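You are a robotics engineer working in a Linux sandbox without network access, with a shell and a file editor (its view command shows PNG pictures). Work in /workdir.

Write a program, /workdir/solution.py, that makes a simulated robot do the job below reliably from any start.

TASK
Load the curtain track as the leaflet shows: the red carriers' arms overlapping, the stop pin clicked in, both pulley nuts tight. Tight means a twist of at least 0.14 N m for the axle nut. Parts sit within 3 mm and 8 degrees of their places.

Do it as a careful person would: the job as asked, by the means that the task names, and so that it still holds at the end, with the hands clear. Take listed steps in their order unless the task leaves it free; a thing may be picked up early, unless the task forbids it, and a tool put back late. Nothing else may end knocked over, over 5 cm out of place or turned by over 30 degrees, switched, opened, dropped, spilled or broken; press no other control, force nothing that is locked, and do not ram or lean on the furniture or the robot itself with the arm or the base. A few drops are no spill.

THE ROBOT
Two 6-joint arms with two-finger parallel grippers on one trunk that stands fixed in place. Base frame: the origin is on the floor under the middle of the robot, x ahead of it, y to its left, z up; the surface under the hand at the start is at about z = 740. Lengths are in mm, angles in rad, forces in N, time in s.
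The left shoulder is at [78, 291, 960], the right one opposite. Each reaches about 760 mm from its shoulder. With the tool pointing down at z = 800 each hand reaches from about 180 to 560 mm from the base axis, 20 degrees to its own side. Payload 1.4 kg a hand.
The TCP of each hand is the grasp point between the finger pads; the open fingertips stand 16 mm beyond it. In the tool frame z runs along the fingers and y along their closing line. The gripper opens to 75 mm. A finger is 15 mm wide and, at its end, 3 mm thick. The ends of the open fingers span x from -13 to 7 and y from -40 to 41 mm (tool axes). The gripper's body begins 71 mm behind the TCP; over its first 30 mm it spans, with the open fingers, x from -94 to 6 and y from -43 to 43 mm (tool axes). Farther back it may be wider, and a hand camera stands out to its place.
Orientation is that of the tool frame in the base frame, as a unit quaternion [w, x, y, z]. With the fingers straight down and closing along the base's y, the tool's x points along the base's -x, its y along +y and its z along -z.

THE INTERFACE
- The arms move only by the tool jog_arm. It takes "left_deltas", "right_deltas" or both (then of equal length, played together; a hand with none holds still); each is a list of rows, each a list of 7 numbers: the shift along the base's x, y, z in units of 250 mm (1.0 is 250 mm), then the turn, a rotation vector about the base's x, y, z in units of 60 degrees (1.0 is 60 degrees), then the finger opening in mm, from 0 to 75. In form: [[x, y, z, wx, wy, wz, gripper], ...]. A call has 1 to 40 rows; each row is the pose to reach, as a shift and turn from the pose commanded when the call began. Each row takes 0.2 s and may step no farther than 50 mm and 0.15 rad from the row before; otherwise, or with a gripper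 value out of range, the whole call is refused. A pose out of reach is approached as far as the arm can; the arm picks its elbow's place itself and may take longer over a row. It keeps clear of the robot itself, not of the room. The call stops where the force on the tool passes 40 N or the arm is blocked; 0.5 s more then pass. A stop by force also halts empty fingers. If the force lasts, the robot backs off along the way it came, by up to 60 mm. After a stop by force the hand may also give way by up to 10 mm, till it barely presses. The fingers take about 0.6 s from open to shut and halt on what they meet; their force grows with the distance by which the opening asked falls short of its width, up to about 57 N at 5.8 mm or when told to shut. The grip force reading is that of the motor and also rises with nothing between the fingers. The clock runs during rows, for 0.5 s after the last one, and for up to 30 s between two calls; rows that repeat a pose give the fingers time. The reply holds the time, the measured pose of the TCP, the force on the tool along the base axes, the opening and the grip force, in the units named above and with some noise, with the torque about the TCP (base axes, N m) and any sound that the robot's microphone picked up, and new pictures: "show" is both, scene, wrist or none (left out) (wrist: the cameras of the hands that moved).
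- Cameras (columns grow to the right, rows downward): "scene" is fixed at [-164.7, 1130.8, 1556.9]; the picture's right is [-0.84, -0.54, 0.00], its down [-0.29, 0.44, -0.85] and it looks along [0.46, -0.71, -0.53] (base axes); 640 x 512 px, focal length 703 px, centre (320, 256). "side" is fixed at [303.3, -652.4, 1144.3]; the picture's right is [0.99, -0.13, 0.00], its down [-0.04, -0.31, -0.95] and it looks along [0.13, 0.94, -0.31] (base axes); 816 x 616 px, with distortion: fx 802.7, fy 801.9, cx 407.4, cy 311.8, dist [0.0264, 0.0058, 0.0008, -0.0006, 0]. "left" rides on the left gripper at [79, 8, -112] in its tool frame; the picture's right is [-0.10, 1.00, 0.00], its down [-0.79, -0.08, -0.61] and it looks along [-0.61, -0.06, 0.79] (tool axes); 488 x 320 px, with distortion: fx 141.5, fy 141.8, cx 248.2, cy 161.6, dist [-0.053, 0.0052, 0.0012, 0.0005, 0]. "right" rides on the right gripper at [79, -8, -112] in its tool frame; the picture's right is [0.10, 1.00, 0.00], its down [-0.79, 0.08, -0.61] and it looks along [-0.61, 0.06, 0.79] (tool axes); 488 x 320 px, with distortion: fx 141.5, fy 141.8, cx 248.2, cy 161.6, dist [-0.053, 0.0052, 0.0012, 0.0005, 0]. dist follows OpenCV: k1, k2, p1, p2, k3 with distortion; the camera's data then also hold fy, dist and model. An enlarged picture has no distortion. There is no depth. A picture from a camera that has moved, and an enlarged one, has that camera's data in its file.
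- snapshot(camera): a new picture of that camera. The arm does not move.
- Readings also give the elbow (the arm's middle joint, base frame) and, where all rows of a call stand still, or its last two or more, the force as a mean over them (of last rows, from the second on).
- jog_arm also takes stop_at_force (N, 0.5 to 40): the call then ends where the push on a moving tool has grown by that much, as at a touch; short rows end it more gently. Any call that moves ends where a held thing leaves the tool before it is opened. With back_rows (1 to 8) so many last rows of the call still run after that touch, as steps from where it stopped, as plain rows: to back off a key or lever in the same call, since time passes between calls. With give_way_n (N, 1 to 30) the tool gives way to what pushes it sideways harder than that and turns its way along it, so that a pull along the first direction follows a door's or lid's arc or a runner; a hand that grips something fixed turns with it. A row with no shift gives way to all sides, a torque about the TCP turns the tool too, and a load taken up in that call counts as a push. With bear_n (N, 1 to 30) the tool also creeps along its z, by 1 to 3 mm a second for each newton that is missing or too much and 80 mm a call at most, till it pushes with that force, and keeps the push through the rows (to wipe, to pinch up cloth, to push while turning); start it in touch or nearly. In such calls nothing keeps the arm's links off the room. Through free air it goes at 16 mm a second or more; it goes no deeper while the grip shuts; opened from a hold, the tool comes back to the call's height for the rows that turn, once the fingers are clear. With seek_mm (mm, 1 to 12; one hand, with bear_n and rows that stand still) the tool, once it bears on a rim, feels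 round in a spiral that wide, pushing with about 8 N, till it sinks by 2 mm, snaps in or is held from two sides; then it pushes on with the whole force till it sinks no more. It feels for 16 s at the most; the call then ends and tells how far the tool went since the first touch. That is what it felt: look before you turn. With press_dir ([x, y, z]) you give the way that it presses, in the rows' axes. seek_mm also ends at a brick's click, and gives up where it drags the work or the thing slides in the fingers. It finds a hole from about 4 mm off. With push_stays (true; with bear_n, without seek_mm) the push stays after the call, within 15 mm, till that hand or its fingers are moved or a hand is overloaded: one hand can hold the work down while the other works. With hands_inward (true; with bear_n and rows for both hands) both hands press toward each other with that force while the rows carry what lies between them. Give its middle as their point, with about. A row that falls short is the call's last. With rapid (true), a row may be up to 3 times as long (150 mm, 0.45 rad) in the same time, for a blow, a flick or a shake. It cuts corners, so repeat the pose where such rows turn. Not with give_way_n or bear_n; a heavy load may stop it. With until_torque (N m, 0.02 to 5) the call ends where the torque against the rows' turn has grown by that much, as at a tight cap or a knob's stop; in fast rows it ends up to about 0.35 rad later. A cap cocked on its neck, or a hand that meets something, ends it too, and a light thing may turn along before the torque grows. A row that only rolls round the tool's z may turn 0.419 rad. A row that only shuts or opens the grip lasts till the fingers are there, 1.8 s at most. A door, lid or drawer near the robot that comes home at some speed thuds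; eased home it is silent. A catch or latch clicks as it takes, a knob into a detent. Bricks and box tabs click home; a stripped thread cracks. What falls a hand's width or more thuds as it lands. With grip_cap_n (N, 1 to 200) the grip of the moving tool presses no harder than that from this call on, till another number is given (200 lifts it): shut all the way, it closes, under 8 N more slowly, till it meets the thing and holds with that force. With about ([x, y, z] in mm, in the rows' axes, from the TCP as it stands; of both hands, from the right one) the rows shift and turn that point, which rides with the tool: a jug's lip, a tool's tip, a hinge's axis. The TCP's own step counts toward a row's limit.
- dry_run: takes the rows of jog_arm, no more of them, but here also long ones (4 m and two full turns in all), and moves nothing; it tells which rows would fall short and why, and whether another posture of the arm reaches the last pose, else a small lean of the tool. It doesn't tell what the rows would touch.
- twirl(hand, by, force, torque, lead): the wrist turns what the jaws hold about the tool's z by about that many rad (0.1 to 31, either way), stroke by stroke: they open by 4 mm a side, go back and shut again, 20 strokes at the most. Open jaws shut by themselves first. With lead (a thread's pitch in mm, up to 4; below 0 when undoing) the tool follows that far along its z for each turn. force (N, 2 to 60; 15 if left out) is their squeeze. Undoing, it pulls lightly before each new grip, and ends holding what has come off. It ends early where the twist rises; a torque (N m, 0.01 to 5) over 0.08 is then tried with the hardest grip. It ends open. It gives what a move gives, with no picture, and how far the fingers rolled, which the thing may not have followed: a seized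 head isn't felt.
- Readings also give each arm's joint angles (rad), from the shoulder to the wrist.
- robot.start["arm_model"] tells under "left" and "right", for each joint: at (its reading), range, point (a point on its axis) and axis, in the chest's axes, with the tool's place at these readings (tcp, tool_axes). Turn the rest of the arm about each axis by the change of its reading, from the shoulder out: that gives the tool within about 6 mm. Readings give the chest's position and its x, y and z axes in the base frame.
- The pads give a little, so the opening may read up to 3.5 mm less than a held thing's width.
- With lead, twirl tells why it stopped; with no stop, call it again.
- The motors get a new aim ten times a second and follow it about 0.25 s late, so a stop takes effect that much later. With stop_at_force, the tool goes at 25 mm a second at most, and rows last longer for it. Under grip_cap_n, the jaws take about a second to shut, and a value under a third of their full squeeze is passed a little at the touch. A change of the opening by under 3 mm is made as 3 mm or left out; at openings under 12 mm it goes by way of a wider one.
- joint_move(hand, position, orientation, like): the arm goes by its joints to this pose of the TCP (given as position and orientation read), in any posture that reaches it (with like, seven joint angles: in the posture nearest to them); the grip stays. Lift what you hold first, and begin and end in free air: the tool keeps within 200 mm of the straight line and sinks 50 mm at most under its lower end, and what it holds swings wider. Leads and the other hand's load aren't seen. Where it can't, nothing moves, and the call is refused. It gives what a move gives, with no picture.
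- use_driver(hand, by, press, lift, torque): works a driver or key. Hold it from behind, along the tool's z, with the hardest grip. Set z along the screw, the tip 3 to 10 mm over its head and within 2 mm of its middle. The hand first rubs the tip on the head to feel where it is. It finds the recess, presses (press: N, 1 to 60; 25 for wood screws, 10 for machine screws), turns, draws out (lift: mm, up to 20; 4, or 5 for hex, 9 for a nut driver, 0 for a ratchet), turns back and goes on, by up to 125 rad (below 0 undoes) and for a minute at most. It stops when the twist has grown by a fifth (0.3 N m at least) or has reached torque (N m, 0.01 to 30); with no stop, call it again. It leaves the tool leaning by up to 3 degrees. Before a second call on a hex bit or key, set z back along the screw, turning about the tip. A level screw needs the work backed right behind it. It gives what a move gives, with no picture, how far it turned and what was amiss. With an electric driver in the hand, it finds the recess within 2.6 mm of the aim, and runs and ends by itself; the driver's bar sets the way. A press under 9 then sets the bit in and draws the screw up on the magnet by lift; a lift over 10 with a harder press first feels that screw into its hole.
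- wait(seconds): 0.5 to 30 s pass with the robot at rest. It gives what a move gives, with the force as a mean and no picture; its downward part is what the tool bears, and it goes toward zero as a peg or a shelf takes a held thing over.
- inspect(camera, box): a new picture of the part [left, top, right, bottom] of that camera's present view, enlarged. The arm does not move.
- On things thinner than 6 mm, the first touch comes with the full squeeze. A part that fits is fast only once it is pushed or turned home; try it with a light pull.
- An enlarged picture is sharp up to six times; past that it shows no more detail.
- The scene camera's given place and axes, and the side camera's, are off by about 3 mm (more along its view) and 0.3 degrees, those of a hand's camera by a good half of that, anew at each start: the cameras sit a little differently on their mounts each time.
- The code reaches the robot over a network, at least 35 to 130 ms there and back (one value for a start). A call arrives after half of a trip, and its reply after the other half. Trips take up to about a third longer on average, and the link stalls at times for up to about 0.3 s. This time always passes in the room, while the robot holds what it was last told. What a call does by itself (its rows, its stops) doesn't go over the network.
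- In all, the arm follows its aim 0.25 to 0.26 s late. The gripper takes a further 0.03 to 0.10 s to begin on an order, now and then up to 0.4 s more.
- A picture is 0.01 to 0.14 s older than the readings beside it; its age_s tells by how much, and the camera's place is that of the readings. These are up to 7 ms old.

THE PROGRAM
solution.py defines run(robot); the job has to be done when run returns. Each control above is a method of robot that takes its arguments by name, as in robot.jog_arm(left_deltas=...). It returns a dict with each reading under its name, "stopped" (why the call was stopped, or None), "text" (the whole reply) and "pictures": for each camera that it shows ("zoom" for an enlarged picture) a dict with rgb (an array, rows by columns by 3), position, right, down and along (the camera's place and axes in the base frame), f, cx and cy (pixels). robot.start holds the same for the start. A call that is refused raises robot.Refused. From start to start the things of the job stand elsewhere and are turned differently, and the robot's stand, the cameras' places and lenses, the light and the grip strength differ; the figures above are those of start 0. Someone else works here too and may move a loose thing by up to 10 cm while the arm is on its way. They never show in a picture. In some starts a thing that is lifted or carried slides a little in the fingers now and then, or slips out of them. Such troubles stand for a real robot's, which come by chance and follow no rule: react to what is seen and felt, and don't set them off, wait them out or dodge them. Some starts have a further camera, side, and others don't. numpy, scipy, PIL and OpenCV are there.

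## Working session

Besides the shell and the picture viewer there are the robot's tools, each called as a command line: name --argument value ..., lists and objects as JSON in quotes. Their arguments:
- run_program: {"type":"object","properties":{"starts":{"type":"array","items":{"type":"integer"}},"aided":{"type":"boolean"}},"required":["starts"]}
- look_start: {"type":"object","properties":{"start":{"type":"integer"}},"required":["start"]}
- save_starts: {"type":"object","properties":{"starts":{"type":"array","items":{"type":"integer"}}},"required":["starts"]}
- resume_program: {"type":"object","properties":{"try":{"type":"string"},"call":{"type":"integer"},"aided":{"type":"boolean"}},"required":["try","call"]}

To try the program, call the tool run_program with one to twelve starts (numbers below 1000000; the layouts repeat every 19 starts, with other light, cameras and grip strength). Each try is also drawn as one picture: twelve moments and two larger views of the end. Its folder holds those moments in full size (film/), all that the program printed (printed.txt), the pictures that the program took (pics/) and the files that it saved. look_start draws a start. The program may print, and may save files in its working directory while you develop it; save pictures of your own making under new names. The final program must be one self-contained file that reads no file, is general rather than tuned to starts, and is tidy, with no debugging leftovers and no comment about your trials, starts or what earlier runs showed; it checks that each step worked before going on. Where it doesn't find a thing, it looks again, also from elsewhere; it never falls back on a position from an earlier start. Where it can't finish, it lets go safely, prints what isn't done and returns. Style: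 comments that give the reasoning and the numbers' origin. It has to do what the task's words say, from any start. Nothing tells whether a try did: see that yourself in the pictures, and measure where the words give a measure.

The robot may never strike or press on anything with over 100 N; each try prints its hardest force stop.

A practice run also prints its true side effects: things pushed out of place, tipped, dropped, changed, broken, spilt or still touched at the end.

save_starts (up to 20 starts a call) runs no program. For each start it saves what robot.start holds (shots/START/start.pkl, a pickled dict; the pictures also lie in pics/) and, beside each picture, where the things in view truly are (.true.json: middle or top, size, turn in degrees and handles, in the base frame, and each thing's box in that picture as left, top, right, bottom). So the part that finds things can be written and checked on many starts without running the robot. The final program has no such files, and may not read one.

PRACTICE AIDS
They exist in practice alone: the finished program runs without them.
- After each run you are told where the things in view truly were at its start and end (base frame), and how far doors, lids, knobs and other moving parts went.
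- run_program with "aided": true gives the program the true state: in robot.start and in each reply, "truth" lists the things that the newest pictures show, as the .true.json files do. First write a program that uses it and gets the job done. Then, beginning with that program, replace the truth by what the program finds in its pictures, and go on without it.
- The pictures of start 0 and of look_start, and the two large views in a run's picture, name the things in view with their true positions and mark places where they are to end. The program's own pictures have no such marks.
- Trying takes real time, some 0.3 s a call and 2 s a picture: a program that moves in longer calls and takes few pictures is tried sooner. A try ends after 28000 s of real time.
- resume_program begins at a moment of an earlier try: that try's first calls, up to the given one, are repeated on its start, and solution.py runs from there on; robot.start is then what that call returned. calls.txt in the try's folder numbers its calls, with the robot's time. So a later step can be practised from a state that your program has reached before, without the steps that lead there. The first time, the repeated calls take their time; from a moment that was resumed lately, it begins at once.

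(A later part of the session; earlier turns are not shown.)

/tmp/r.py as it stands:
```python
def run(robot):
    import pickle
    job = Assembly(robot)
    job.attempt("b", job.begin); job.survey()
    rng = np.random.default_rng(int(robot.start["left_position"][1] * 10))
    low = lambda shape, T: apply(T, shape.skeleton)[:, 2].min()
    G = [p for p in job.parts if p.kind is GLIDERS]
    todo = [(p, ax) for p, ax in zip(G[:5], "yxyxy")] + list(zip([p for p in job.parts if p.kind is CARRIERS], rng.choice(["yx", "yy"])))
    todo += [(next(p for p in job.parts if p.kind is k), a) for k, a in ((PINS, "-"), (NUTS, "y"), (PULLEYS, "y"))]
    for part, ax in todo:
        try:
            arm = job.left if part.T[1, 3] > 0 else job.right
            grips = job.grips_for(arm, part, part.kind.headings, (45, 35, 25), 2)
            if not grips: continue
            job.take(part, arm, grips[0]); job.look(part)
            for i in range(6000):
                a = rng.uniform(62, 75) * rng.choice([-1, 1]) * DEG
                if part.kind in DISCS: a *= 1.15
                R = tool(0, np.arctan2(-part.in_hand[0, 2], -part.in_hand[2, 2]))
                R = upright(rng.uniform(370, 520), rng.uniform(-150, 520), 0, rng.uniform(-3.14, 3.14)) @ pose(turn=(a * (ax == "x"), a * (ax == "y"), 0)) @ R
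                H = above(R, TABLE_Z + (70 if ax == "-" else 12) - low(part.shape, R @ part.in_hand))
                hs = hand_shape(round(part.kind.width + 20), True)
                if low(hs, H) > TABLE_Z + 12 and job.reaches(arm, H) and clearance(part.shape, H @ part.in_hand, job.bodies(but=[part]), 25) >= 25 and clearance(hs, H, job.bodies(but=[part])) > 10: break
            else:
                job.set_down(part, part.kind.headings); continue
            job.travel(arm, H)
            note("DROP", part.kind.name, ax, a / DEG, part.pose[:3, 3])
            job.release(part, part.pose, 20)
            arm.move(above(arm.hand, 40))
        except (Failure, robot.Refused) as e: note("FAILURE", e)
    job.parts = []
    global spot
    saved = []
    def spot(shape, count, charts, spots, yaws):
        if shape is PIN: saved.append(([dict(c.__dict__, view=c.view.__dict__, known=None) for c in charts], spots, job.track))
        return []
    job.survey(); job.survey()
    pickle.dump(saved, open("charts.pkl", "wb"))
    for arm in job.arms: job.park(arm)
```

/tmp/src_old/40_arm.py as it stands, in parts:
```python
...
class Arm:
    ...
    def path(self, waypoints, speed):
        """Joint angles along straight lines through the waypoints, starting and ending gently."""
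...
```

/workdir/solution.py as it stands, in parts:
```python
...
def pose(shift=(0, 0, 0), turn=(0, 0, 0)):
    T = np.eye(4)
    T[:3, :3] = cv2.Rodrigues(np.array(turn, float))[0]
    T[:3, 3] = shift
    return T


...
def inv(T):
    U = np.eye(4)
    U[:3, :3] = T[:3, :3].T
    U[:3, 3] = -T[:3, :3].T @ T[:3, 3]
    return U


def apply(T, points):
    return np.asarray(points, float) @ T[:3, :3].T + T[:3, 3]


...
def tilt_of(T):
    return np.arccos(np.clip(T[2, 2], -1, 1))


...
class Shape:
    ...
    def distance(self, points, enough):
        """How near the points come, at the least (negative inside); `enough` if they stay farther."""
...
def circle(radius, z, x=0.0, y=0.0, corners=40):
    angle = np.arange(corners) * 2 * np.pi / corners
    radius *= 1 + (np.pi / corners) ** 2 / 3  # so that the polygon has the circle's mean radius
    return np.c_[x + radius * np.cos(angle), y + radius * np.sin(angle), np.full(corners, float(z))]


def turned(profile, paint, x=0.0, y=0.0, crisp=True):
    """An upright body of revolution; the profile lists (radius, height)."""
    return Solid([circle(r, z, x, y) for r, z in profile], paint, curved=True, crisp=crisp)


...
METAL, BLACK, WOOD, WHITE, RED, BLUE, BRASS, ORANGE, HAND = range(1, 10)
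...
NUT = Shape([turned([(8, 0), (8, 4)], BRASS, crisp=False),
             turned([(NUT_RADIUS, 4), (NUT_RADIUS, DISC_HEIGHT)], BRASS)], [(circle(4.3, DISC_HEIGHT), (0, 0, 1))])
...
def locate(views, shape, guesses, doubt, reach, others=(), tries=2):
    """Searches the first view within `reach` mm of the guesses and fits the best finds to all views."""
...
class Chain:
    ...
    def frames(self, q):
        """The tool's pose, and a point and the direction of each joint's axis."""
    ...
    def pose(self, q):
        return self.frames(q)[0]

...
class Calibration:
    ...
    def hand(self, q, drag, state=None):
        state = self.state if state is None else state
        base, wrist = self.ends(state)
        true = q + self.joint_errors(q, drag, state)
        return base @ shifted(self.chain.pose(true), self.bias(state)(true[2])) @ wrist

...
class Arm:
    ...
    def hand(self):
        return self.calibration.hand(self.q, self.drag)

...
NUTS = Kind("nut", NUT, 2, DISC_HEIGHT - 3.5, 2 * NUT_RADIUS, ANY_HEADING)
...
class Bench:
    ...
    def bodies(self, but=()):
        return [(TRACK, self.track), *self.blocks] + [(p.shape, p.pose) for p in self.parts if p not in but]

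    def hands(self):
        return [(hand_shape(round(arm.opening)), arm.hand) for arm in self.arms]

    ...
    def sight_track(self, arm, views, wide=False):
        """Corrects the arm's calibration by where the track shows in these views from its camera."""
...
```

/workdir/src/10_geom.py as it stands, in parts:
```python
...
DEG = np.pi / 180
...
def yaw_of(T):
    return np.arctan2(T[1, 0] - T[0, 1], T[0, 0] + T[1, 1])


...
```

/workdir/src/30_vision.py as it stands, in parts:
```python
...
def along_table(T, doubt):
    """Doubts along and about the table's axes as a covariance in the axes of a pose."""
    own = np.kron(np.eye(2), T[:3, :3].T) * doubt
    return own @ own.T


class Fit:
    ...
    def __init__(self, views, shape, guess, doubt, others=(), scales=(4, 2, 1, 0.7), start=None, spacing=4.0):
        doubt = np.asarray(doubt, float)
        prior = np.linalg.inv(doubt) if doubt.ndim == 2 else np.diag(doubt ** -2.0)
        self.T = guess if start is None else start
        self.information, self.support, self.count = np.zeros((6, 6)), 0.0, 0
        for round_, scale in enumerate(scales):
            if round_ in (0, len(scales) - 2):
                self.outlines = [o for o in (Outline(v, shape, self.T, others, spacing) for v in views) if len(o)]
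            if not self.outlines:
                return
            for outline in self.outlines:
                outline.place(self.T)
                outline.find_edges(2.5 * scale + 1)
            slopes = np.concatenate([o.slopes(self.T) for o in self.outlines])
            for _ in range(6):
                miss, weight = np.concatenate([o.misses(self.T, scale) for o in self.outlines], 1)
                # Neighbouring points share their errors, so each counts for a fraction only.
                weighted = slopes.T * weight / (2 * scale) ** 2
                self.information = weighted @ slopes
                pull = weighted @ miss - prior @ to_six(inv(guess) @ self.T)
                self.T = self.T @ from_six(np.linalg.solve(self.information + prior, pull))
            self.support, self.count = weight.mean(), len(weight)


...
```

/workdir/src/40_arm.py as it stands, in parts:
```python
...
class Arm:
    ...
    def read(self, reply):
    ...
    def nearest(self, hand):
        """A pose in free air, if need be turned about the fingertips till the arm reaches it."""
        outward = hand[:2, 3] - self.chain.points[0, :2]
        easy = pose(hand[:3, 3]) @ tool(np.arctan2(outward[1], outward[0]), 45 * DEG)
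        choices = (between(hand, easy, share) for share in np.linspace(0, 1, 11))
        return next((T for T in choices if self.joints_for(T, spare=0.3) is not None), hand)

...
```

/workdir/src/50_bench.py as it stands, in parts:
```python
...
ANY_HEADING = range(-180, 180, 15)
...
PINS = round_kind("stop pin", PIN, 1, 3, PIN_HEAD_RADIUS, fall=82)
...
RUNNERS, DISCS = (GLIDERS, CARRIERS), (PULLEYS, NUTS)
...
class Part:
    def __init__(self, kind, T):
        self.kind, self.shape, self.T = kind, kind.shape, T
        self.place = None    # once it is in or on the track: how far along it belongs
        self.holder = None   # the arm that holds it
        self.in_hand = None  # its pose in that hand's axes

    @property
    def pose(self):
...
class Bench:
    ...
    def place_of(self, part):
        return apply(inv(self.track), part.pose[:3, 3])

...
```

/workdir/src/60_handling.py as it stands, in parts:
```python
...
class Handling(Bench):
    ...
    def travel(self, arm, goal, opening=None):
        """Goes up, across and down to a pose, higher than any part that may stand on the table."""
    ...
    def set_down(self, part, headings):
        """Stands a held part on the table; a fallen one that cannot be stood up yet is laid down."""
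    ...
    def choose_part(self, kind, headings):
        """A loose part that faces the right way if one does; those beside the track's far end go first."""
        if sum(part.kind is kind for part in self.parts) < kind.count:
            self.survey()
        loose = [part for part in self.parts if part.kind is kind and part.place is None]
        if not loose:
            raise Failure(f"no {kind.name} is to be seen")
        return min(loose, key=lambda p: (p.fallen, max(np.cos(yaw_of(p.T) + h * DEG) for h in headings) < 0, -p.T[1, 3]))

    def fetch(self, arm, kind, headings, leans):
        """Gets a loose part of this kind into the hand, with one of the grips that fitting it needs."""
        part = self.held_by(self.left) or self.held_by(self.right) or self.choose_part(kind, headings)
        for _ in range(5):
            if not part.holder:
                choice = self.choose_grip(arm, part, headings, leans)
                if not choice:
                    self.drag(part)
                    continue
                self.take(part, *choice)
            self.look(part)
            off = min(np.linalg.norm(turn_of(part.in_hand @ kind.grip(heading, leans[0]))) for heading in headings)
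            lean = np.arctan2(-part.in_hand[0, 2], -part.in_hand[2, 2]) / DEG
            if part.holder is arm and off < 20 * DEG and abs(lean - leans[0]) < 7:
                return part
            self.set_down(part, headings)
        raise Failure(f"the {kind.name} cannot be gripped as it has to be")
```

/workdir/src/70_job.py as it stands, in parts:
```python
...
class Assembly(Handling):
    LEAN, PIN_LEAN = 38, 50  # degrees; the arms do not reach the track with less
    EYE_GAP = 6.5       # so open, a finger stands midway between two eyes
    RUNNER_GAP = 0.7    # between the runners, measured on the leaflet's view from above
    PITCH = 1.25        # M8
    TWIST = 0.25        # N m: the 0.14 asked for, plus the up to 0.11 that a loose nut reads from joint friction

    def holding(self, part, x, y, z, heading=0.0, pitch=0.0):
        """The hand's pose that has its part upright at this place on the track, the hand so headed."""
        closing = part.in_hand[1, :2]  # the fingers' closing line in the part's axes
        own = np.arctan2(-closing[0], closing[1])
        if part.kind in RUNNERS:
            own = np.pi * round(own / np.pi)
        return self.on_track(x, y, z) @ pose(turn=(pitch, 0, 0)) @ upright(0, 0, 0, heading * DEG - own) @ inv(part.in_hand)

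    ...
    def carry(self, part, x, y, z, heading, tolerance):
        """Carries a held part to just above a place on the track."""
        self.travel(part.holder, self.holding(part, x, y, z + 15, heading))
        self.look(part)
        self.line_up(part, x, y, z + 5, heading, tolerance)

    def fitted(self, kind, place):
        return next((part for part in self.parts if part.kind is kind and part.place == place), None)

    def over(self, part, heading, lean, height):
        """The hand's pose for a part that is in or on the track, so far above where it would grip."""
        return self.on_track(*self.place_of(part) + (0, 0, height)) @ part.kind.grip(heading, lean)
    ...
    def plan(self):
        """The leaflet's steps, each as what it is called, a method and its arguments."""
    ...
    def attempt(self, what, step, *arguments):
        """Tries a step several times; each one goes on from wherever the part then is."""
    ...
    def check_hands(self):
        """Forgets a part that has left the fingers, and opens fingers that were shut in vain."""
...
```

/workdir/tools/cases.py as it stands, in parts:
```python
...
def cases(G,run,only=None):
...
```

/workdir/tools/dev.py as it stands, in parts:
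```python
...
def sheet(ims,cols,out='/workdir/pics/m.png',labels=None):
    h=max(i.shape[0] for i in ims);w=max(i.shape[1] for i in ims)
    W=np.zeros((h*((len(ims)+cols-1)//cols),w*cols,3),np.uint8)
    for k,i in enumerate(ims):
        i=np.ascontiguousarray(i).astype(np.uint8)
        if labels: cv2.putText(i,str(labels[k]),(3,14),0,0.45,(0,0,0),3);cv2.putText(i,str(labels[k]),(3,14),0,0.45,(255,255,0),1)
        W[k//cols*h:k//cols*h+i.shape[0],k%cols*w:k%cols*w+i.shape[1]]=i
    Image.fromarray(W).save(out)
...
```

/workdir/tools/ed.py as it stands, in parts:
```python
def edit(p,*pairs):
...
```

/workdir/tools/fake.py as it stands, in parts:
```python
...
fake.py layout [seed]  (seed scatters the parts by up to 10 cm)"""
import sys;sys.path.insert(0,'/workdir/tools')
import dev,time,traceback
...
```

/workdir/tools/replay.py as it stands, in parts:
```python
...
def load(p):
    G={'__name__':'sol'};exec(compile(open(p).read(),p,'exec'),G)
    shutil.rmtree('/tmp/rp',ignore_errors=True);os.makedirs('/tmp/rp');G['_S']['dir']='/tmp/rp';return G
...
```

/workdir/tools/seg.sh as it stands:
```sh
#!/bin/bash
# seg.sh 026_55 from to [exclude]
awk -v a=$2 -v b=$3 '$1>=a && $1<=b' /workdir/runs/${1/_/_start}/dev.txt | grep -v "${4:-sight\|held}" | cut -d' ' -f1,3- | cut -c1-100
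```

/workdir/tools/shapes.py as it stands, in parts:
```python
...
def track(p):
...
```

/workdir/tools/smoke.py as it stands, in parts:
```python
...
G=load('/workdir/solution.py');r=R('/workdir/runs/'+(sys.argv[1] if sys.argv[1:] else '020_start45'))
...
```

```bash
cd /workdir && cat > /tmp/e.py <<'E'
import sys;sys.path.insert(0,'/workdir/tools')
from ed import edit
edit('src/70_job.py',
('''        """Carries a held part to just above a place on the track."""
        self.travel(part.holder, self.holding(part, x, y, z + 15, heading))
''','''        """Carries a held part to just above a place on the track.

        The way leads along the track's front: what fell under or behind it would be out of reach.
        """
        arm, (from_x, from_y, _) = part.holder, self.place_of(part)
        if from_y > 0 and abs(y - from_y) > 120:
            for corner in (from_y, y) if from_x > self.FRONT else (y,):
                self.travel(arm, arm.nearest(self.holding(part, self.FRONT, corner, 70, heading)))
        self.travel(arm, self.holding(part, x, y, z + 15, heading))
'''),
('''    EYE_GAP = 6.5 ''','''    FRONT = -75.0       # in the track's x: a pulley's radius before its wooden feet
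    EYE_GAP = 6.5 '''),
('''        for _ in range(5):
            try:
                self.check_hands()''','''        for _ in range(6):
            try:
                self.check_hands()'''))
edit('src/50_bench.py',('''        self.in_hand = None  # its pose in that hand's axes
''','''        self.in_hand = None  # its pose in that hand's axes
        self.chosen = 0      # how often a hand has gone for it
'''))
edit('src/60_handling.py',('''        return min(loose, key=lambda p: (p.fallen, max(np.cos(yaw_of(p.T) + h * DEG) for h in headings) < 0, -p.T[1, 3]))''',
'''        part = min(loose, key=lambda p: (p.chosen, p.fallen, max(np.cos(yaw_of(p.T) + h * DEG) for h in headings) < 0,
                                         -p.T[1, 3]))
        part.chosen += 1
        return part'''))
s=open('/tmp/r.py').read()
s=s.replace('zip(G[:5], "yxyxy")','zip(G[:3], "yyy")').replace('rng.choice(["yx", "yy"])','"yy"').replace('(PINS, "-")','(PINS, "y")').replace('''        try:
            arm =''','''        try:
            job.check_hands()
            arm =''').replace("rng.uniform(370, 520), rng.uniform(-150, 520)","rng.uniform(400, 540), rng.uniform(-120, 450)")
s=s[:s.index('    global spot')]+'''    todo = job.plan()[1:13]
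    for step in todo:
        if not job.attempt(*step): print("NOT DONE", step[0])
    for p in [p for p in job.parts if p.fallen and p.kind in DISCS]:
        for q in job.parts: q.chosen = 0 if q is p else 9
        job.attempt("disc", lambda: job.set_down(job.fetch(job.left, p.kind, ANY_HEADING, [38]), ANY_HEADING))
    for arm in job.arms: job.attempt("x", job.leave, arm)
'''
s=s.replace("job.plan()[1:13]","job.plan()[1:12]")
open('/tmp/r.py','w').write(s)
E
python /tmp/e.py; export OMP_NUM_THREADS=1; python build.py /tmp/r.py && python tools/smoke.py 026_start40 27 | tail -3 & CHECK=1 python tools/fake.py 17 3 6 | uniq | cut -c1-200; wait
```

```text
24 46s TAKE left glider [422.5 139.8 740.0] 8.02 5.36 16.00 6.00 
27 59s part [-0.1 -0.7 0.5 0.0 0.2 -0.1] 0.83 131 #10
28 61s END real 27 cpu 28 
17 left: [] sim 551 calls 336 cpu 27 {'stop pin': 1.5}
3 left: [] sim 556 calls 340 cpu 31 {}
6 left: [] sim 556 calls 339 cpu 31 {}
```

run_program --starts '[58,75,87,83]'

```text
start 58: the program ran to its end; ended at 1725 s after 1183 calls; force stops 0; side effects: none; picture: runs/031_start58/film.png
truly, at the start (base frame, mm): curtain glider middle [520.0, 177.0, 767.0], turned -106.0 degrees; curtain glider middle [375.0, 124.0, 767.0], turned -105.0 degrees; curtain glider middle [389.0, 55.0, 767.0], turned -76.0 degrees; curtain glider middle [408.0, -43.0, 767.0], turned -120.0 degrees; master carrier middle [375.0, 223.0, 767.0], turned -99.0 degrees; master carrier middle [540.0, 262.0, 767.0], turned 119.0 degrees; curtain glider middle [471.0, 139.0, 767.0], turned -72.0 degrees; curtain glider middle [552.0, 21.0, 767.0], turned -123.0 degrees; curtain glider middle [453.0, 18.0, 767.0], turned -102.0 degrees; curtain glider middle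 [506.0, -35.0, 767.0], turned -103.0 degrees; cord pulley middle [529.0, 397.0, 747.0], turned -100.0 degrees; cord pulley middle [534.0, 502.0, 747.0], turned -73.0 degrees; stop pin middle [602.0, -130.0, 763.0], turned -90.0 degrees; axle nut middle [406.0, 340.0, 747.0], turned -171.0 degrees; axle nut middle [421.0, 460.0, 747.0], turned 167.0 degrees
truly, at the end (base frame, mm): curtain glider middle [577.0, 84.0, 808.0], turned -90.0 degrees; curtain glider middle [576.0, 389.0, 808.0], turned -90.0 degrees; curtain glider middle [577.0, 358.0, 808.0], turned -90.0 degrees; curtain glider middle [578.0, 178.0, 808.0], turned -89.0 degrees; master carrier middle [577.0, 247.0, 808.0], turned -92.0 degrees; master carrier middle [578.0, 227.0, 808.0], turned 90.0 degrees; curtain glider middle [577.0, 115.0, 808.0], turned -91.0 degrees; curtain glider middle [578.0, 328.0, 808.0], turned -90.0 degrees; curtain glider middle [577.0, 146.0, 808.0], turned -90.0 degrees; curtain glider middle [576.0, 297.0, 808.0], turned -90.0 degrees; cord pulley middle [399.0, 385.0, 747.0], turned -101.0 degrees; cord pulley middle [534.0, 502.0, 747.0], turned -73.0 degrees; stop pin middle [447.0, -107.0, 759.0], turned -155.0 degrees; axle nut middle [399.0, 236.0, 747.0], turned 53.0 degrees; axle nut middle [421.0, 460.0, 747.0], turned 167.0 degrees
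stop pin: no stop pin is to be seen
stop pin: no stop pin is to be seen
stop pin: no stop pin is to be seen
stop pin: no stop pin is to be seen
stop pin: a stop pin is no longer where it was
stop pin: no stop pin is to be seen
NOT DONE stop pin
disc: a nut is no longer where it was
disc: a nut is no longer where it was
disc: a nut is no longer where it was
disc: a nut is no longer where it was

start 75: the program ran to its end; ended at 1374 s after 1062 calls; force stops 0; side effects: none; picture: runs/031_start75/film.png
truly, at the start (base frame, mm): curtain glider middle [506.0, 207.0, 767.0], turned -89.0 degrees; curtain glider middle [522.0, -28.0, 767.0], turned -110.0 degrees; curtain glider middle [405.0, 87.0, 767.0], turned -93.0 degrees; curtain glider middle [528.0, 53.0, 767.0], turned -86.0 degrees; master carrier middle [366.0, 257.0, 767.0], turned -93.0 degrees; master carrier middle [476.0, 278.0, 767.0], turned 67.0 degrees; curtain glider middle [460.0, 131.0, 767.0], turned -125.0 degrees; curtain glider middle [382.0, 165.0, 767.0], turned -97.0 degrees; curtain glider middle [450.0, 50.0, 767.0], turned -95.0 degrees; curtain glider middle [518.0, -118.0, 767.0], turned -94.0 degrees; cord pulley middle [485.0, 383.0, 747.0], turned -90.0 degrees; cord pulley middle [606.0, 534.0, 747.0], turned -59.0 degrees; stop pin middle [602.0, -130.0, 763.0], turned -90.0 degrees; axle nut middle [374.0, 353.0, 747.0], turned -157.0 degrees; axle nut middle [416.0, 408.0, 747.0], turned -179.0 degrees
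truly, at the end (base frame, mm): curtain glider middle [577.0, 146.0, 808.0], turned -90.0 degrees; curtain glider middle [577.0, 297.0, 808.0], turned -91.0 degrees; curtain glider middle [577.0, 85.0, 808.0], turned -91.0 degrees; curtain glider middle [578.0, 358.0, 808.0], turned -89.0 degrees; master carrier middle [577.0, 247.0, 808.0], turned -91.0 degrees; master carrier middle [577.0, 227.0, 808.0], turned 89.0 degrees; curtain glider middle [577.0, 115.0, 808.0], turned -89.0 degrees; curtain glider middle [576.0, 390.0, 808.0], turned -89.0 degrees; curtain glider middle [578.0, 327.0, 808.0], turned -90.0 degrees; curtain glider middle [578.0, 177.0, 808.0], turned -90.0 degrees; cord pulley middle [399.0, 286.0, 747.0], turned -28.0 degrees; cord pulley middle [606.0, 534.0, 747.0], turned -59.0 degrees; stop pin middle [577.0, 66.0, 793.0], turned -89.0 degrees; axle nut middle [399.0, 359.0, 747.0], turned 174.0 degrees; axle nut middle [416.0, 408.0, 747.0], turned -179.0 degrees
runner 5 (a carrier): the left arm was stopped: stopped in row 6 (left hand): the held thing left the tool; the commanded pose is now the measured one
runner 6 (a carrier): the right arm was stopped: stopped in row 24 (right hand): the held thing left the tool; the commanded pose is now the measured one

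start 87: the program ran to its end; ended at 1392 s after 1036 calls; force stops 0; side effects: none; picture: runs/031_start87/film.png
truly, at the start (base frame, mm): curtain glider middle [431.0, 220.0, 767.0], turned -95.0 degrees; curtain glider middle [371.0, 209.0, 767.0], turned -103.0 degrees; curtain glider middle [526.0, 86.0, 767.0], turned -109.0 degrees; curtain glider middle [363.0, 61.0, 767.0], turned -95.0 degrees; master carrier middle [420.0, 321.0, 767.0], turned -79.0 degrees; master carrier middle [484.0, 280.0, 767.0], turned 83.0 degrees; curtain glider middle [435.0, 131.0, 767.0], turned -78.0 degrees; curtain glider middle [544.0, 12.0, 767.0], turned -111.0 degrees; curtain glider middle [604.0, -4.0, 767.0], turned -102.0 degrees; curtain glider middle [474.0, -81.0, 767.0], turned -103.0 degrees; cord pulley middle [490.0, 420.0, 747.0], turned -68.0 degrees; cord pulley middle [583.0, 554.0, 747.0], turned -114.0 degrees; stop pin middle [602.0, -130.0, 763.0], turned -90.0 degrees; axle nut middle [366.0, 382.0, 747.0], turned -175.0 degrees; axle nut middle [503.0, 556.0, 747.0], turned -146.0 degrees
truly, at the end (base frame, mm): curtain glider middle [576.0, 146.0, 808.0], turned -90.0 degrees; curtain glider middle [576.0, 389.0, 808.0], turned -90.0 degrees; curtain glider middle [576.0, 84.0, 808.0], turned -91.0 degrees; curtain glider middle [576.0, 358.0, 808.0], turned -90.0 degrees; master carrier middle [578.0, 227.0, 808.0], turned 90.0 degrees; master carrier middle [577.0, 247.0, 808.0], turned -90.0 degrees; curtain glider middle [577.0, 115.0, 808.0], turned -90.0 degrees; curtain glider middle [576.0, 327.0, 808.0], turned -91.0 degrees; curtain glider middle [577.0, 297.0, 808.0], turned -91.0 degrees;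 curtain glider middle [578.0, 176.0, 808.0], turned -90.0 degrees; cord pulley middle [490.0, 420.0, 747.0], turned -68.0 degrees; cord pulley middle [583.0, 554.0, 747.0], turned -114.0 degrees; stop pin middle [536.0, -125.0, 759.0], turned -159.0 degrees; axle nut middle [499.0, 240.0, 747.0], turned -149.0 degrees; axle nut middle [503.0, 556.0, 747.0], turned -146.0 degrees
stop pin: no stop pin is to be seen
stop pin: no stop pin is to be seen
stop pin: no stop pin is to be seen
stop pin: no stop pin is to be seen
stop pin: no stop pin is to be seen
stop pin: no stop pin is to be seen
NOT DONE stop pin

start 83: the program ran to its end; ended at 1577 s after 1118 calls; force stops 0; side effects: none; picture: runs/031_start83/film.png
truly, at the start (base frame, mm): curtain glider middle [414.0, 141.0, 767.0], turned -109.0 degrees; curtain glider middle [367.0, 59.0, 767.0], turned -86.0 degrees; curtain glider middle [528.0, 19.0, 767.0], turned -118.0 degrees; curtain glider middle [466.0, -156.0, 767.0], turned -72.0 degrees; master carrier middle [533.0, 238.0, 767.0], turned -122.0 degrees; master carrier middle [430.0, 247.0, 767.0], turned 92.0 degrees; curtain glider middle [508.0, 158.0, 767.0], turned -67.0 degrees; curtain glider middle [419.0, 74.0, 767.0], turned -91.0 degrees; curtain glider middle [491.0, 74.0, 767.0], turned -66.0 degrees; curtain glider middle [564.0, -60.0, 767.0], turned -60.0 degrees; cord pulley middle [510.0, 388.0, 747.0], turned -82.0 degrees; cord pulley middle [497.0, 530.0, 747.0], turned -73.0 degrees; stop pin middle [602.0, -130.0, 763.0], turned -90.0 degrees; axle nut middle [424.0, 370.0, 747.0], turned -152.0 degrees; axle nut middle [400.0, 424.0, 747.0], turned 171.0 degrees
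truly, at the end (base frame, mm): curtain glider middle [577.0, 388.0, 808.0], turned -91.0 degrees; curtain glider middle [576.0, 358.0, 808.0], turned -90.0 degrees; curtain glider middle [578.0, 328.0, 808.0], turned -90.0 degrees; curtain glider middle [577.0, 177.0, 808.0], turned -89.0 degrees; master carrier middle [577.0, 247.0, 808.0], turned -91.0 degrees; master carrier middle [577.0, 226.0, 808.0], turned 89.0 degrees; curtain glider middle [577.0, 84.0, 808.0], turned -91.0 degrees; curtain glider middle [578.0, 115.0, 808.0], turned -89.0 degrees; curtain glider middle [578.0, 147.0, 808.0], turned -89.0 degrees; curtain glider middle [578.0, 296.0, 808.0], turned -90.0 degrees; cord pulley middle [497.0, 194.0, 747.0], turned -45.0 degrees; cord pulley middle [497.0, 530.0, 747.0], turned -73.0 degrees; stop pin middle [577.0, 66.0, 793.0], turned 51.0 degrees; axle nut middle [395.0, 338.0, 747.0], turned 164.0 degrees; axle nut middle [400.0, 424.0, 747.0], turned 171.0 degrees
disc: a nut is no longer where it was
disc: a nut is no longer where it was
disc: a nut is no longer where it was
disc: a nut is no longer where it was
disc: a nut is no longer where it was
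disc: a nut is no longer where it was
```

```bash
cd /workdir && for s in 58 75 87 83; do echo "== $s"; grep "DROP\|SET DOWN\|FAILURE\|TEXT\|END" runs/031_start$s/dev.txt | cut -d' ' -f1,3- | cut -c1-95 | uniq -f1 | head -32; done; grep "spot 8" runs/031_start87/dev.txt | tail -4
```

```text
== 58
41 DROP glider y 64.56 [465.0 178.3 762.1] 
59 DROP glider y 64.18 [460.6 124.9 764.5] 
76 DROP glider y 69.97 [464.6 333.1 760.7] 
95 DROP carrier y 64.03 [501.4 67.6 765.0] 
113 DROP carrier y 64.96 [417.6 285.2 761.6] 
132 DROP stop pin y 71.21 [444.9 -66.2 751.1] 
151 DROP nut y 72.49 [479.9 433.5 760.6] 
169 SET DOWN [396.3 379.6 740.0] -0.13 0.00 [-0.3 0.4 2.6 -0.7 1.4 -0.2] 
337 SET DOWN [397.0 129.6 740.0] 0.16 0.00 [0.5 0.4 2.1 0.2 1.8 0.5] 
489 SET DOWN [396.6 279.6 746.1] 90.16 28.00 [0.4 1.0 1.7 1.0 2.4 -0.9] 
562 SET DOWN [397.3 29.6 742.3] -159.84 10.00 [1.0 0.7 2.0 0.2 2.4 -1.8] 
711 SET DOWN [397.3 29.6 744.5] 20.16 20.00 [1.0 0.8 1.9 0.2 2.2 -1.8] 
769 SET DOWN [397.3 29.6 742.3] 20.16 10.00 [1.0 0.8 2.0 0.2 2.5 -1.8] 
834 SET DOWN [471.3 379.8 742.3] -44.84 10.00 [-0.6 0.8 2.0 0.3 0.8 1.9] 
900 FAILURE no stop pin is to be seen 
992 FAILURE a stop pin is no longer where it was 
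1014 FAILURE no stop pin is to be seen 
1027 SET DOWN [396.7 229.6 743.8] -134.12 28.00 [-0.1 1.1 1.2 1.3 1.2 0.6] 
1032 TEXT the left forearm leant on something, up to 6 N 
1033 TEXT the left forearm leant on something, up to 4 N 
1042 FAILURE a nut is no longer where it was 
1170 SET DOWN [396.7 229.6 740.0] 15.61 0.00 [0.2 0.4 2.6 -0.5 1.7 0.2] 
1183 END real 1669 cpu 473 
== 75
40 DROP glider y 63.31 [478.7 111.7 762.3] 
57 DROP glider y 62.91 [372.6 -14.7 764.9] 
75 DROP glider y 62.96 [418.3 306.4 763.6] 
93 DROP carrier y 63.68 [458.0 -36.8 762.6] 
112 DROP carrier y 62.74 [449.0 259.1 762.7] 
130 DROP stop pin y 62.63 [382.8 -91.3 752.6] 
149 SET DOWN [400.7 365.5 740.0] -30.11 0.00 [-0.3 0.4 2.7 -0.8 1.4 -0.3] 
173 DROP pulley y 77.66 [494.0 433.7 772.7] 
490 TEXT stopped in row 6 (left hand): the held thing left the tool; the commanded pose is now 
491 FAILURE the left arm was stopped: stopped in row 6 (left hand): the held thing left the too
583 SET DOWN [474.7 15.3 742.3] 159.83 10.00 [1.0 0.9 1.5 0.4 2.3 -1.9] 
584 TEXT stopped in row 24 (right hand): the held thing left the tool; the commanded pose is no
585 FAILURE the right arm was stopped: stopped in row 24 (right hand): the held thing left the 
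620 SET DOWN [400.3 215.6 744.5] -160.17 20.00 [0.1 1.1 1.2 1.2 1.3 0.3] 
625 TEXT the left forearm leant on something, up to 5 N 
738 SET DOWN [425.6 315.5 746.2] -0.17 28.00 [-0.0 0.4 2.8 -1.2 1.5 -0.1] 
804 SET DOWN [399.9 90.6 740.0] 19.83 0.00 [1.0 0.6 2.2 0.0 2.3 -1.9] 
868 SET DOWN [399.7 15.6 744.4] -0.17 20.00 [1.0 0.6 2.3 -0.6 2.4 0.6] 
935 SET DOWN [399.6 -9.4 740.0] -0.58 0.00 [1.0 0.6 2.3 -0.6 2.4 0.6] 
1000 TEXT heard: snap 
1026 SET DOWN [400.5 290.5 751.3] -135.60 28.00 [-0.2 1.1 1.3 1.2 1.2 0.4] 
1047 SET DOWN [400.5 290.5 740.0] -135.58 0.00 [0.1 0.3 2.7 -0.6 1.6 -0.0] 
1062 END real 1491 cpu 448 
== 87
40 DROP glider y 65.86 [426.2 85.4 761.8] 
58 DROP glider y 70.47 [387.6 -88.7 760.1] 
77 DROP glider y 71.41 [420.8 406.4 762.0] 
96 DROP carrier y 65.83 [471.9 14.5 761.6] 
113 DROP carrier y 70.50 [420.8 265.3 762.1] 
131 DROP stop pin y 74.33 [532.2 -73.0 752.8] 
151 DROP nut y 74.86 [504.8 249.8 761.6] 
163 FAILURE a pulley is no longer where it was 
442 SET DOWN [397.9 260.9 742.3] 89.87 10.00 [-0.3 0.8 1.9 0.8 0.8 1.1] 
516 SET DOWN [447.5 60.8 740.0] -90.13 0.00 [0.2 0.9 1.9 0.2 0.7 1.9] 
535 SET DOWN [447.4 35.8 740.0] -135.13 0.00 [0.5 1.0 1.1 1.2 1.1 -1.9] 
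676 SET DOWN [397.5 60.9 742.3] 19.87 10.00 [1.0 0.7 2.0 0.2 2.3 -1.9] 
765 SET DOWN [397.5 85.9 740.0] 19.87 0.00 [1.0 0.7 2.2 0.1 2.3 -1.9] 
826 SET DOWN [397.3 -14.1 742.3] 19.87 9.99 [1.1 0.9 1.6 0.5 2.4 -1.7] 
921 FAILURE no stop pin is to be seen 
1036 END real 1447 cpu 437 
== 83
40 DROP glider y 65.54 [474.5 320.5 762.2] 
57 DROP glider y 73.96 [447.8 -37.3 762.2] 
76 DROP glider y 62.11 [460.4 21.2 762.3] 
94 DROP carrier y 67.79 [459.3 482.4 760.5] 
114 DROP carrier y 64.24 [372.8 231.0 764.2] 
132 DROP stop pin y 64.75 [490.5 -49.4 752.0] 
152 DROP nut y 73.79 [406.4 330.3 759.9] 
171 DROP pulley y 72.87 [474.8 223.9 772.0] 
385 SET DOWN [414.0 41.2 740.0] -0.34 0.00 [0.8 0.8 1.5 0.5 1.8 0.8] 
455 SET DOWN [390.0 216.4 744.5] -0.34 19.99 [0.4 0.5 2.8 -1.2 1.9 0.1] 
530 SET DOWN [391.8 516.4 742.3] 159.66 10.00 [-0.9 0.7 2.2 -0.1 0.7 1.9] 
602 SET DOWN [388.8 16.4 740.0] -0.34 0.00 [0.8 0.7 1.7 0.4 1.8 0.8] 
668 SET DOWN [389.3 91.4 742.3] 44.66 9.99 [0.9 0.9 1.7 0.7 2.4 -1.4] 
732 SET DOWN [389.0 41.4 742.3] 19.66 10.00 [1.0 0.8 2.0 0.2 2.5 -1.9] 
796 SET DOWN [413.7 -8.8 742.3] -20.34 10.00 [1.0 0.8 1.9 0.2 2.3 -1.8] 
866 SET DOWN [413.7 -8.8 740.0] 135.04 0.00 [0.4 1.3 0.9 1.3 0.9 1.1] 
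923 TEXT heard: snap 
947 SET DOWN [390.8 341.4 741.4] -1.03 10.00 [-0.2 0.5 2.8 -1.0 1.4 -0.1] 
962 FAILURE a nut is no longer where it was 
1118 END real 1558 cpu 434 
1031 1383s spot 8 [565.6 -116.0 746.2] -169.26 82.00 85.53 0.83 0.43 
1031 1383s spot 8 [543.7 -92.1 746.4] -106.22 82.00 84.44 0.75 0.39 
1031 1383s spot 8 [563.8 -103.7 746.2] -145.56 82.00 85.29 0.67 0.28 
1031 1383s spot 8 [515.1 -145.8 746.5] 45.05 82.00 77.05 0.58 0.32 
```

```bash
cd /workdir && cat tools/replay.py tools/cases.py | head -50; cat > /tmp/a.py <<'E'
import sys;sys.path.insert(0,'/workdir/tools')
from replay import *
import glob,pickle,numpy as np
np.set_printoptions(precision=0,suppress=True)
G=load('/workdir/solution.py');globals().update({k:v for k,v in G.items() if k in('apply','inv')})
def gaps(job,arm):
    T,P,A=arm.chain.frames(arm.q);P=apply(arm.hand@inv(T),P)
    pts=np.r_[P[3:5],[P[3]+.25*(P[2]-P[3])]]
    return apply(inv(arm.hand),P[3:5]),P[3:5],np.array([min(s.distance(apply(inv(U),p[None]),150) for s,U in job.bodies()) for p in pts])
for run,ns in(('031_start58',(1028,1032,1033,1035)),('031_start75',(621,624,625,1027,1031))):
    for n in ns:
        j=G['restore'](run,n,None);print(run,n,*[x.ravel() for x in gaps(j,j.left)])
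E
python /tmp/a.py
```

```text
"""replay.py runs/NNN_startS [program]: runs the program against that try's recorded replies; output in /tmp/rp"""
import sys,pickle,glob,os,shutil,numpy as np
from PIL import Image
class Done(BaseException): pass
class R:
    class Refused(Exception): pass
    def __init__(s,d):
        s.L=pickle.load(open(d+'/log.pkl','rb'));s.start=s.L[0][2];s.i=0
        s.pics=sorted((f for f in glob.glob(d+'/pics/*.png') if int(os.path.basename(f).split('_')[0])>0),key=lambda f:int(os.path.basename(f).split('_')[0]))
        n=sum(len(l[2].get('pictures',{})) for l in s.L[1:] if not isinstance(l[2],str));s.pics=s.pics[len(s.pics)-n:]
    def __getattr__(s,n):
        def call(**k):
            s.i+=1
            if s.i>=len(s.L) or s.L[s.i][0]!=n: raise Done(f'diverged at {s.i}: {n}')
            r=s.L[s.i][2]
            if isinstance(r,str): raise s.Refused(r)
            for c,p in r.get('pictures',{}).items(): p['rgb']=np.array(Image.open(s.pics.pop(0)).convert('RGB'))
            return r
        return call
def load(p):
    G={'__name__':'sol'};exec(compile(open(p).read(),p,'exec'),G)
    shutil.rmtree('/tmp/rp',ignore_errors=True);os.makedirs('/tmp/rp');G['_S']['dir']='/tmp/rp';return G
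if __name__=='__main__':
    d=sys.argv[1];G=load(sys.argv[2] if len(sys.argv)>2 else '/workdir/solution.py')
    try: G['run'](R(d))
    except Done as e: print(e)
"""recorded close-ups of a run, with the program's state before each"""
import sys,pickle,glob,os,io,numpy as np
from PIL import Image
sys.path.insert(0,'/workdir/tools')
import replay
def cases(G,run,only=None):
    d='/workdir/runs/'+run;r=replay.R(d);L=r.L;files={};pics=list(r.pics)
    for i,(n,k,rep) in enumerate(L):
        if i and not isinstance(rep,str):
            for c in rep.get('pictures',{}): files[i]=pics.pop(0)
    S=pickle.load(open(d+'/states.pkl','rb'))
    class U(pickle.Unpickler):
        def persistent_load(s,k): return None if k=='robot' else G[k]
    for i in range(1,len(L)-1):
        if L[i][0]=='snapshot' and L[i+1][0]=='inspect' and L[i][1]['camera']==L[i+1][1]['camera'] and (only is None or i+1 in only):
            job=U(io.BytesIO(S[i])).load();arm=getattr(job,L[i][1]['camera']);V=[]
            for j in (i,i+1):
                p=dict(next(iter(L[j][2]['pictures'].values())));p['rgb']=np.array(Image.open(files[j]).convert('RGB'));v=G['View'](p);v.T=arm.hand@arm.mount;V.append(v)
            yield i+1,job,arm,V
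031_start58 1028 [ -28.  -21. -235.  -76.  -24. -166.] [525. 329. 954. 526. 326. 870.] [120.  47. 148.]
031_start58 1032 [ -28.  -21. -235.  -76.  -24. -166.] [526. 328. 939. 528. 326. 855.] [105.  45. 135.]
031_start58 1033 [ -28.  -21. -235.  -76.  -24. -166.] [526. 328. 940. 528. 327. 856.] [105.  45. 136.]
031_start58 1035 [ -28.  -21. -235.  -76.  -24. -166.] [ 526.  328. 1003.  528.  326.  919.] [150.  84. 150.]
031_start75 621 [ -38.  -16. -238.  -81.  -14. -166.] [551. 251. 964. 551. 254. 880.] [130.  47. 150.]
031_start75 624 [ -38.  -16. -238.  -81.  -13. -166.] [551. 253. 964. 551. 256. 881.] [131.  47. 150.]
031_start75 625 [ -38.  -16. -238.  -81.  -13. -166.] [555. 253. 955. 558. 255. 872.] [122.  38. 150.]
031_start75 1027 [ -34.  -21. -236.  -80.  -17. -166.] [532. 394. 958. 526. 396. 874.] [123.  51. 150.]
031_start75 1031 [ -34.  -22. -236.  -80.  -17. -166.] [532. 392. 937. 526. 394. 853.] [102.  52. 144.]
```

```bash
cd /workdir && tools/seg.sh 031_83 947 990 "sight\|move\|spot 7 .* 0\.[0-4]. $" | head -30; grep "spot 8" runs/031_start58/dev.txt | sort -k11 -n | tail -3; ls runs/031_start87/pics | tail -8
```

```text
947 held [-0.3 0.6 -0.1 0.5 -0.2 0.0] 0.82 68 #424
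947 AT [-172.3 297.4 83.2] [14.6 -55.1] -75.27 
947 SET DOWN [390.8 341.4 741.4] -1.03 10.00 [-0.2 0.5 2.8 -1.0 1.4 -0.1] 
950 held [0.2 0.5 -0.0 -0.3 0.4 -0.0] 0.86 68 #426
950 AT [-182.3 288.3 17.5] [10.8 0.2] -0.91 
951   aim 1 [-0.3 0.5 1.9] [-0.6 -0.6 -1.6] 
953   fingers 42.00 41.70 
954 TAKE left nut [390.0 340.7 740.0] -1.18 5.86 16.00 6.00 
958 part [-3.8 2.0 -1.7 -0.0 -0.5 -2.3] 0.60 119 #428
962 part [-0.8 -1.3 -0.9 0.0 -0.3 -1.9] 0.28 173 #430
962 FAILURE a nut is no longer where it was 
985 spot 7 [388.5 343.9 737.0] 0.56 0.00 0.01 4.00 0.75 
985 TAKE left nut [388.5 343.9 740.0] 0.56 5.86 16.00 6.00 
988 part [-2.5 -0.0 -1.4 -0.0 -0.4 -3.5] 0.59 114 #438
966 1380s spot 8 [459.9 -139.0 746.2] 114.45 82.00 86.14 2.67 0.44 
988 1414s spot 8 [424.2 -133.4 746.1] 42.39 82.00 84.18 2.75 0.33 
1155 1687s spot 8 [463.1 -137.3 746.0] 121.26 82.00 85.95 2.83 0.47 
992_left.json
992_left.png
993_zoom.json
993_zoom.png
996_left.json
996_left.png
997_zoom.json
997_zoom.png
```

```bash
cd /workdir && tools/seg.sh 031_83 938 947 "sight\|move\|spot" | head; tools/seg.sh 031_58 988 993 "sight\|move\|spot"; tools/seg.sh 031_58 1016 1043 "sight\|move\|spot\|AT\|aim\|fingers"; cat tools/fits.py
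```

```text
939 part [-0.5 0.7 0.0 0.9 -0.3 -0.1] 0.91 71 #420
943 part [0.1 -0.7 0.4 0.1 -0.0 -0.6] 0.87 109 #422
943   aim 0 [1.0 1.3 1.0] [-0.2 -0.1 1.3] 
944   fingers 0 24.70 
947 held [-0.3 0.6 -0.1 0.5 -0.2 0.0] 0.82 68 #424
947 AT [-172.3 297.4 83.2] [14.6 -55.1] -75.27 
947 SET DOWN [390.8 341.4 741.4] -1.03 10.00 [-0.2 0.5 2.8 -1.0 1.4 -0.1] 
988 TAKE right stop pin [428.6 -101.1 746.4] -38.97 8.05 16.00 6.00 
992 part [1.3 -7.6 10.1 2.8 0.0 -0.4] 0.13 75 #406
992 FAILURE a stop pin is no longer where it was 
1016 TAKE left nut [469.5 450.8 752.6] -61.68 7.81 16.00 6.00 
1019 part [0.5 0.2 -0.4 0.5 0.4 0.0] 0.72 115 #414
1023 part [-0.1 -0.9 3.0 -0.2 0.2 0.0] 0.59 175 #416
1027 held [0.3 -0.9 -0.7 0.2 -0.2 0.2] 0.72 137 #418
1027 SET DOWN [396.7 229.6 743.8] -134.12 28.00 [-0.1 1.1 1.2 1.3 1.2 0.6] 
1030 held [0.1 -0.0 -0.0 -0.1 -0.1 0.1] 0.75 137 #420
1032 TEXT the left forearm leant on something, up to 6 N 
1033 TEXT the left forearm leant on something, up to 4 N 
1034 TAKE left nut [400.3 231.2 740.0] -134.14 5.95 16.00 6.00 
1038 part [1.6 -4.4 -1.5 0.4 0.4 -0.7] 0.59 108 #422
1042 part [-1.3 2.9 -2.3 -0.1 -0.1 -2.8] 0.48 171 #423
1042 FAILURE a nut is no longer where it was 
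"""fits.py run cols [width] n n n ... -> pics/m.png"""
import sys;sys.path.insert(0,'/workdir/tools')
from dev import *
d=sys.argv[1];d=d if d[0]=='/' else glob.glob('/workdir/runs/'+d.replace('_','_start'))[0];cols=int(sys.argv[2]);ims=[];names=[]
for n in sys.argv[3:]:
    im=np.array(Image.open(f"{d}/fits/{n.rstrip('ab')}.jpg"))
    if n[-1] in 'ab': im=im[:,:488] if n[-1]=='a' else im[:,-488:]
    ims.append(im);names.append(n)
sheet(ims,cols,labels=names)
```

```bash
cd /workdir && python - <<'E'
import sys;sys.path.insert(0,'/workdir/tools')
from dev import *
L=[('83',422),('83',426),('83',430),('58',406),('58',416),('58',423)]
sheet([np.array(Image.open(f'runs/031_start{s}/fits/{n}.jpg')) for s,n in L],3,labels=L)
E
```

```text
(no output)
```

View /workdir/pics/m.png

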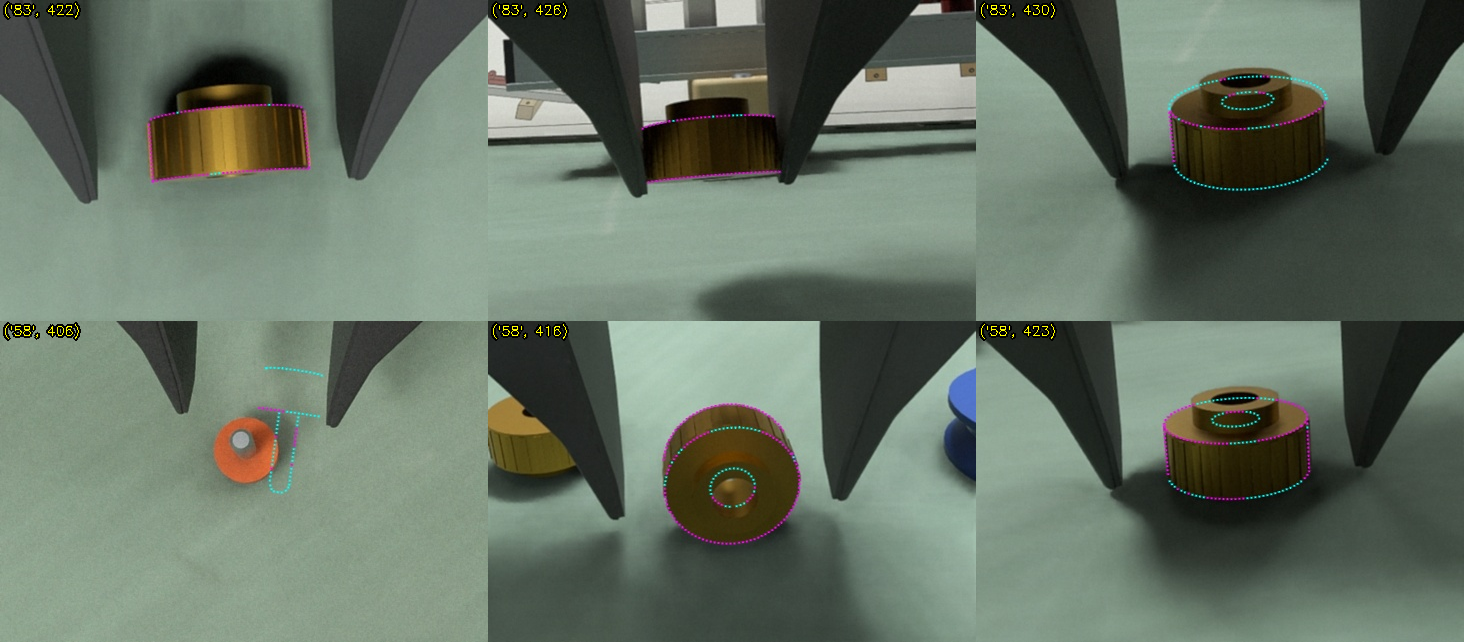

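```bash
cd /workdir && cat > /tmp/a.py <<'E'
import sys;sys.path.insert(0,'/workdir/tools')
import replay,numpy as np
from cases import cases
G=replay.load('/workdir/solution.py');globals().update({k:v for k,v in G.items() if k[0]!='_'})
N2=Shape([turned([(8,0),(8,4)],BRASS),NUT.solids[1]],[(circle(4.3,14),(0,0,1)),(circle(4.3,0),(0,0,-1))])
for run,only in eval(sys.argv[1]):
  for n,job,arm,V in cases(G,run,only):
    for p in job.parts:
        if p.kind is NUTS and np.linalg.norm(apply(inv(arm.hand),p.pose[:3,3]))<70:
            job.sight_track(arm,V);o=job.bodies(but=[p])+job.hands();r=[]
            d=(6,6,1,.05,.05,.2) if p.holder or tilt_of(p.T)>.5 else (1.5,1.5,3,.02,.02,.1) if p.place else (6,6,1,.01,.01,.2)
            for sh,T in((NUT,p.pose),(N2,p.pose),(N2,p.pose@pose((0,0,14),(0,np.pi,0)))):
                f=locate(V[1:],sh,[T],along_table(T,d),8,o);r.append(f)
            print(run[-2:],n,'held' if p.holder else 'axle' if p.place else 'table',int(tilt_of(p.pose)/DEG),' '.join('%.2f'%f.support for f in r),(r[1].T-r[0].T)[:3,3].round(1))
E
export OMP_NUM_THREADS=1; python /tmp/a.py "[('031_start83',range(935,995)),('031_start58',range(1016,1045))]" > /tmp/o1 & python /tmp/a.py "[('029_start87',range(820,915))]" > /tmp/o2; wait; cat /tmp/o1 /tmp/o2
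```

```text
83 939 table 90 0.90 0.65 0.89 [-0.  0. -0.]
83 943 table 90 0.87 0.65 0.91 [-0.  0.  0.]
83 947 held 90 0.88 0.60 0.88 [-0.  0. -0.]
83 950 held 10 0.86 0.59 0.80 [-0. -0.  0.]
83 958 table 0 0.59 0.59 0.80 [-0. -0.  0.]
83 962 table 0 0.38 0.26 0.68 [-2.2 -0.6  1.2]
83 988 table 0 0.61 0.59 0.80 [ 0.3 -0.  -0.2]
83 992 table 0 0.41 0.34 0.65 [-1.3  0.3  0.4]
58 1019 table 90 0.72 0.73 0.62 [-0. -0.  0.]
58 1023 table 0 0.96 0.80 0.53 [-0.1  0.2 -0.1]
58 1023 table 90 0.59 0.59 0.46 [-0.  0. -0.]
58 1027 held 90 0.72 0.72 0.70 [ 0. -0. -0.]
58 1030 held 28 0.75 0.75 0.75 [ 0. -0. -0.]
58 1038 table 0 0.61 0.63 0.83 [-0.1  0.   0.1]
58 1042 table 0 0.42 0.35 0.72 [ 1.  -0.4 -0.3]
87 821 axle 0 0.74 0.73 0.35 [ 0.2  0.3 -0.1]
87 827 axle 0 0.73 0.73 0.34 [ 0.1  0.2 -0.1]
87 833 axle 0 0.72 0.72 0.32 [ 0.3  0.3 -0.1]
87 839 axle 0 0.73 0.73 0.35 [ 0.2  0.3 -0.1]
87 845 axle 0 0.75 0.75 0.34 [ 0.3  0.4 -0.1]
87 851 axle 0 0.76 0.76 0.36 [ 0.2  0.2 -0.1]
87 857 axle 0 0.72 0.73 0.34 [ 0.2  0.2 -0.1]
87 863 axle 0 0.75 0.74 0.35 [ 0.2  0.3 -0.1]
87 869 axle 0 0.74 0.72 0.33 [ 0.2  0.3 -0.1]
87 875 axle 0 0.75 0.73 0.34 [ 0.3  0.3 -0.1]
87 881 axle 0 0.77 0.74 0.36 [ 0.3  0.3 -0.1]
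87 887 axle 0 0.78 0.73 0.38 [ 0.2  0.3 -0.1]
87 894 axle 0 0.77 0.72 0.35 [ 0.1  0.2 -0.1]
87 900 axle 0 0.81 0.76 0.38 [ 0.1  0.1 -0. ]
87 906 axle 0 0.79 0.75 0.38 [ 0.1  0.2 -0.1]
87 912 axle 0 0.80 0.77 0.37 [ 0.1  0.1 -0. ]
```

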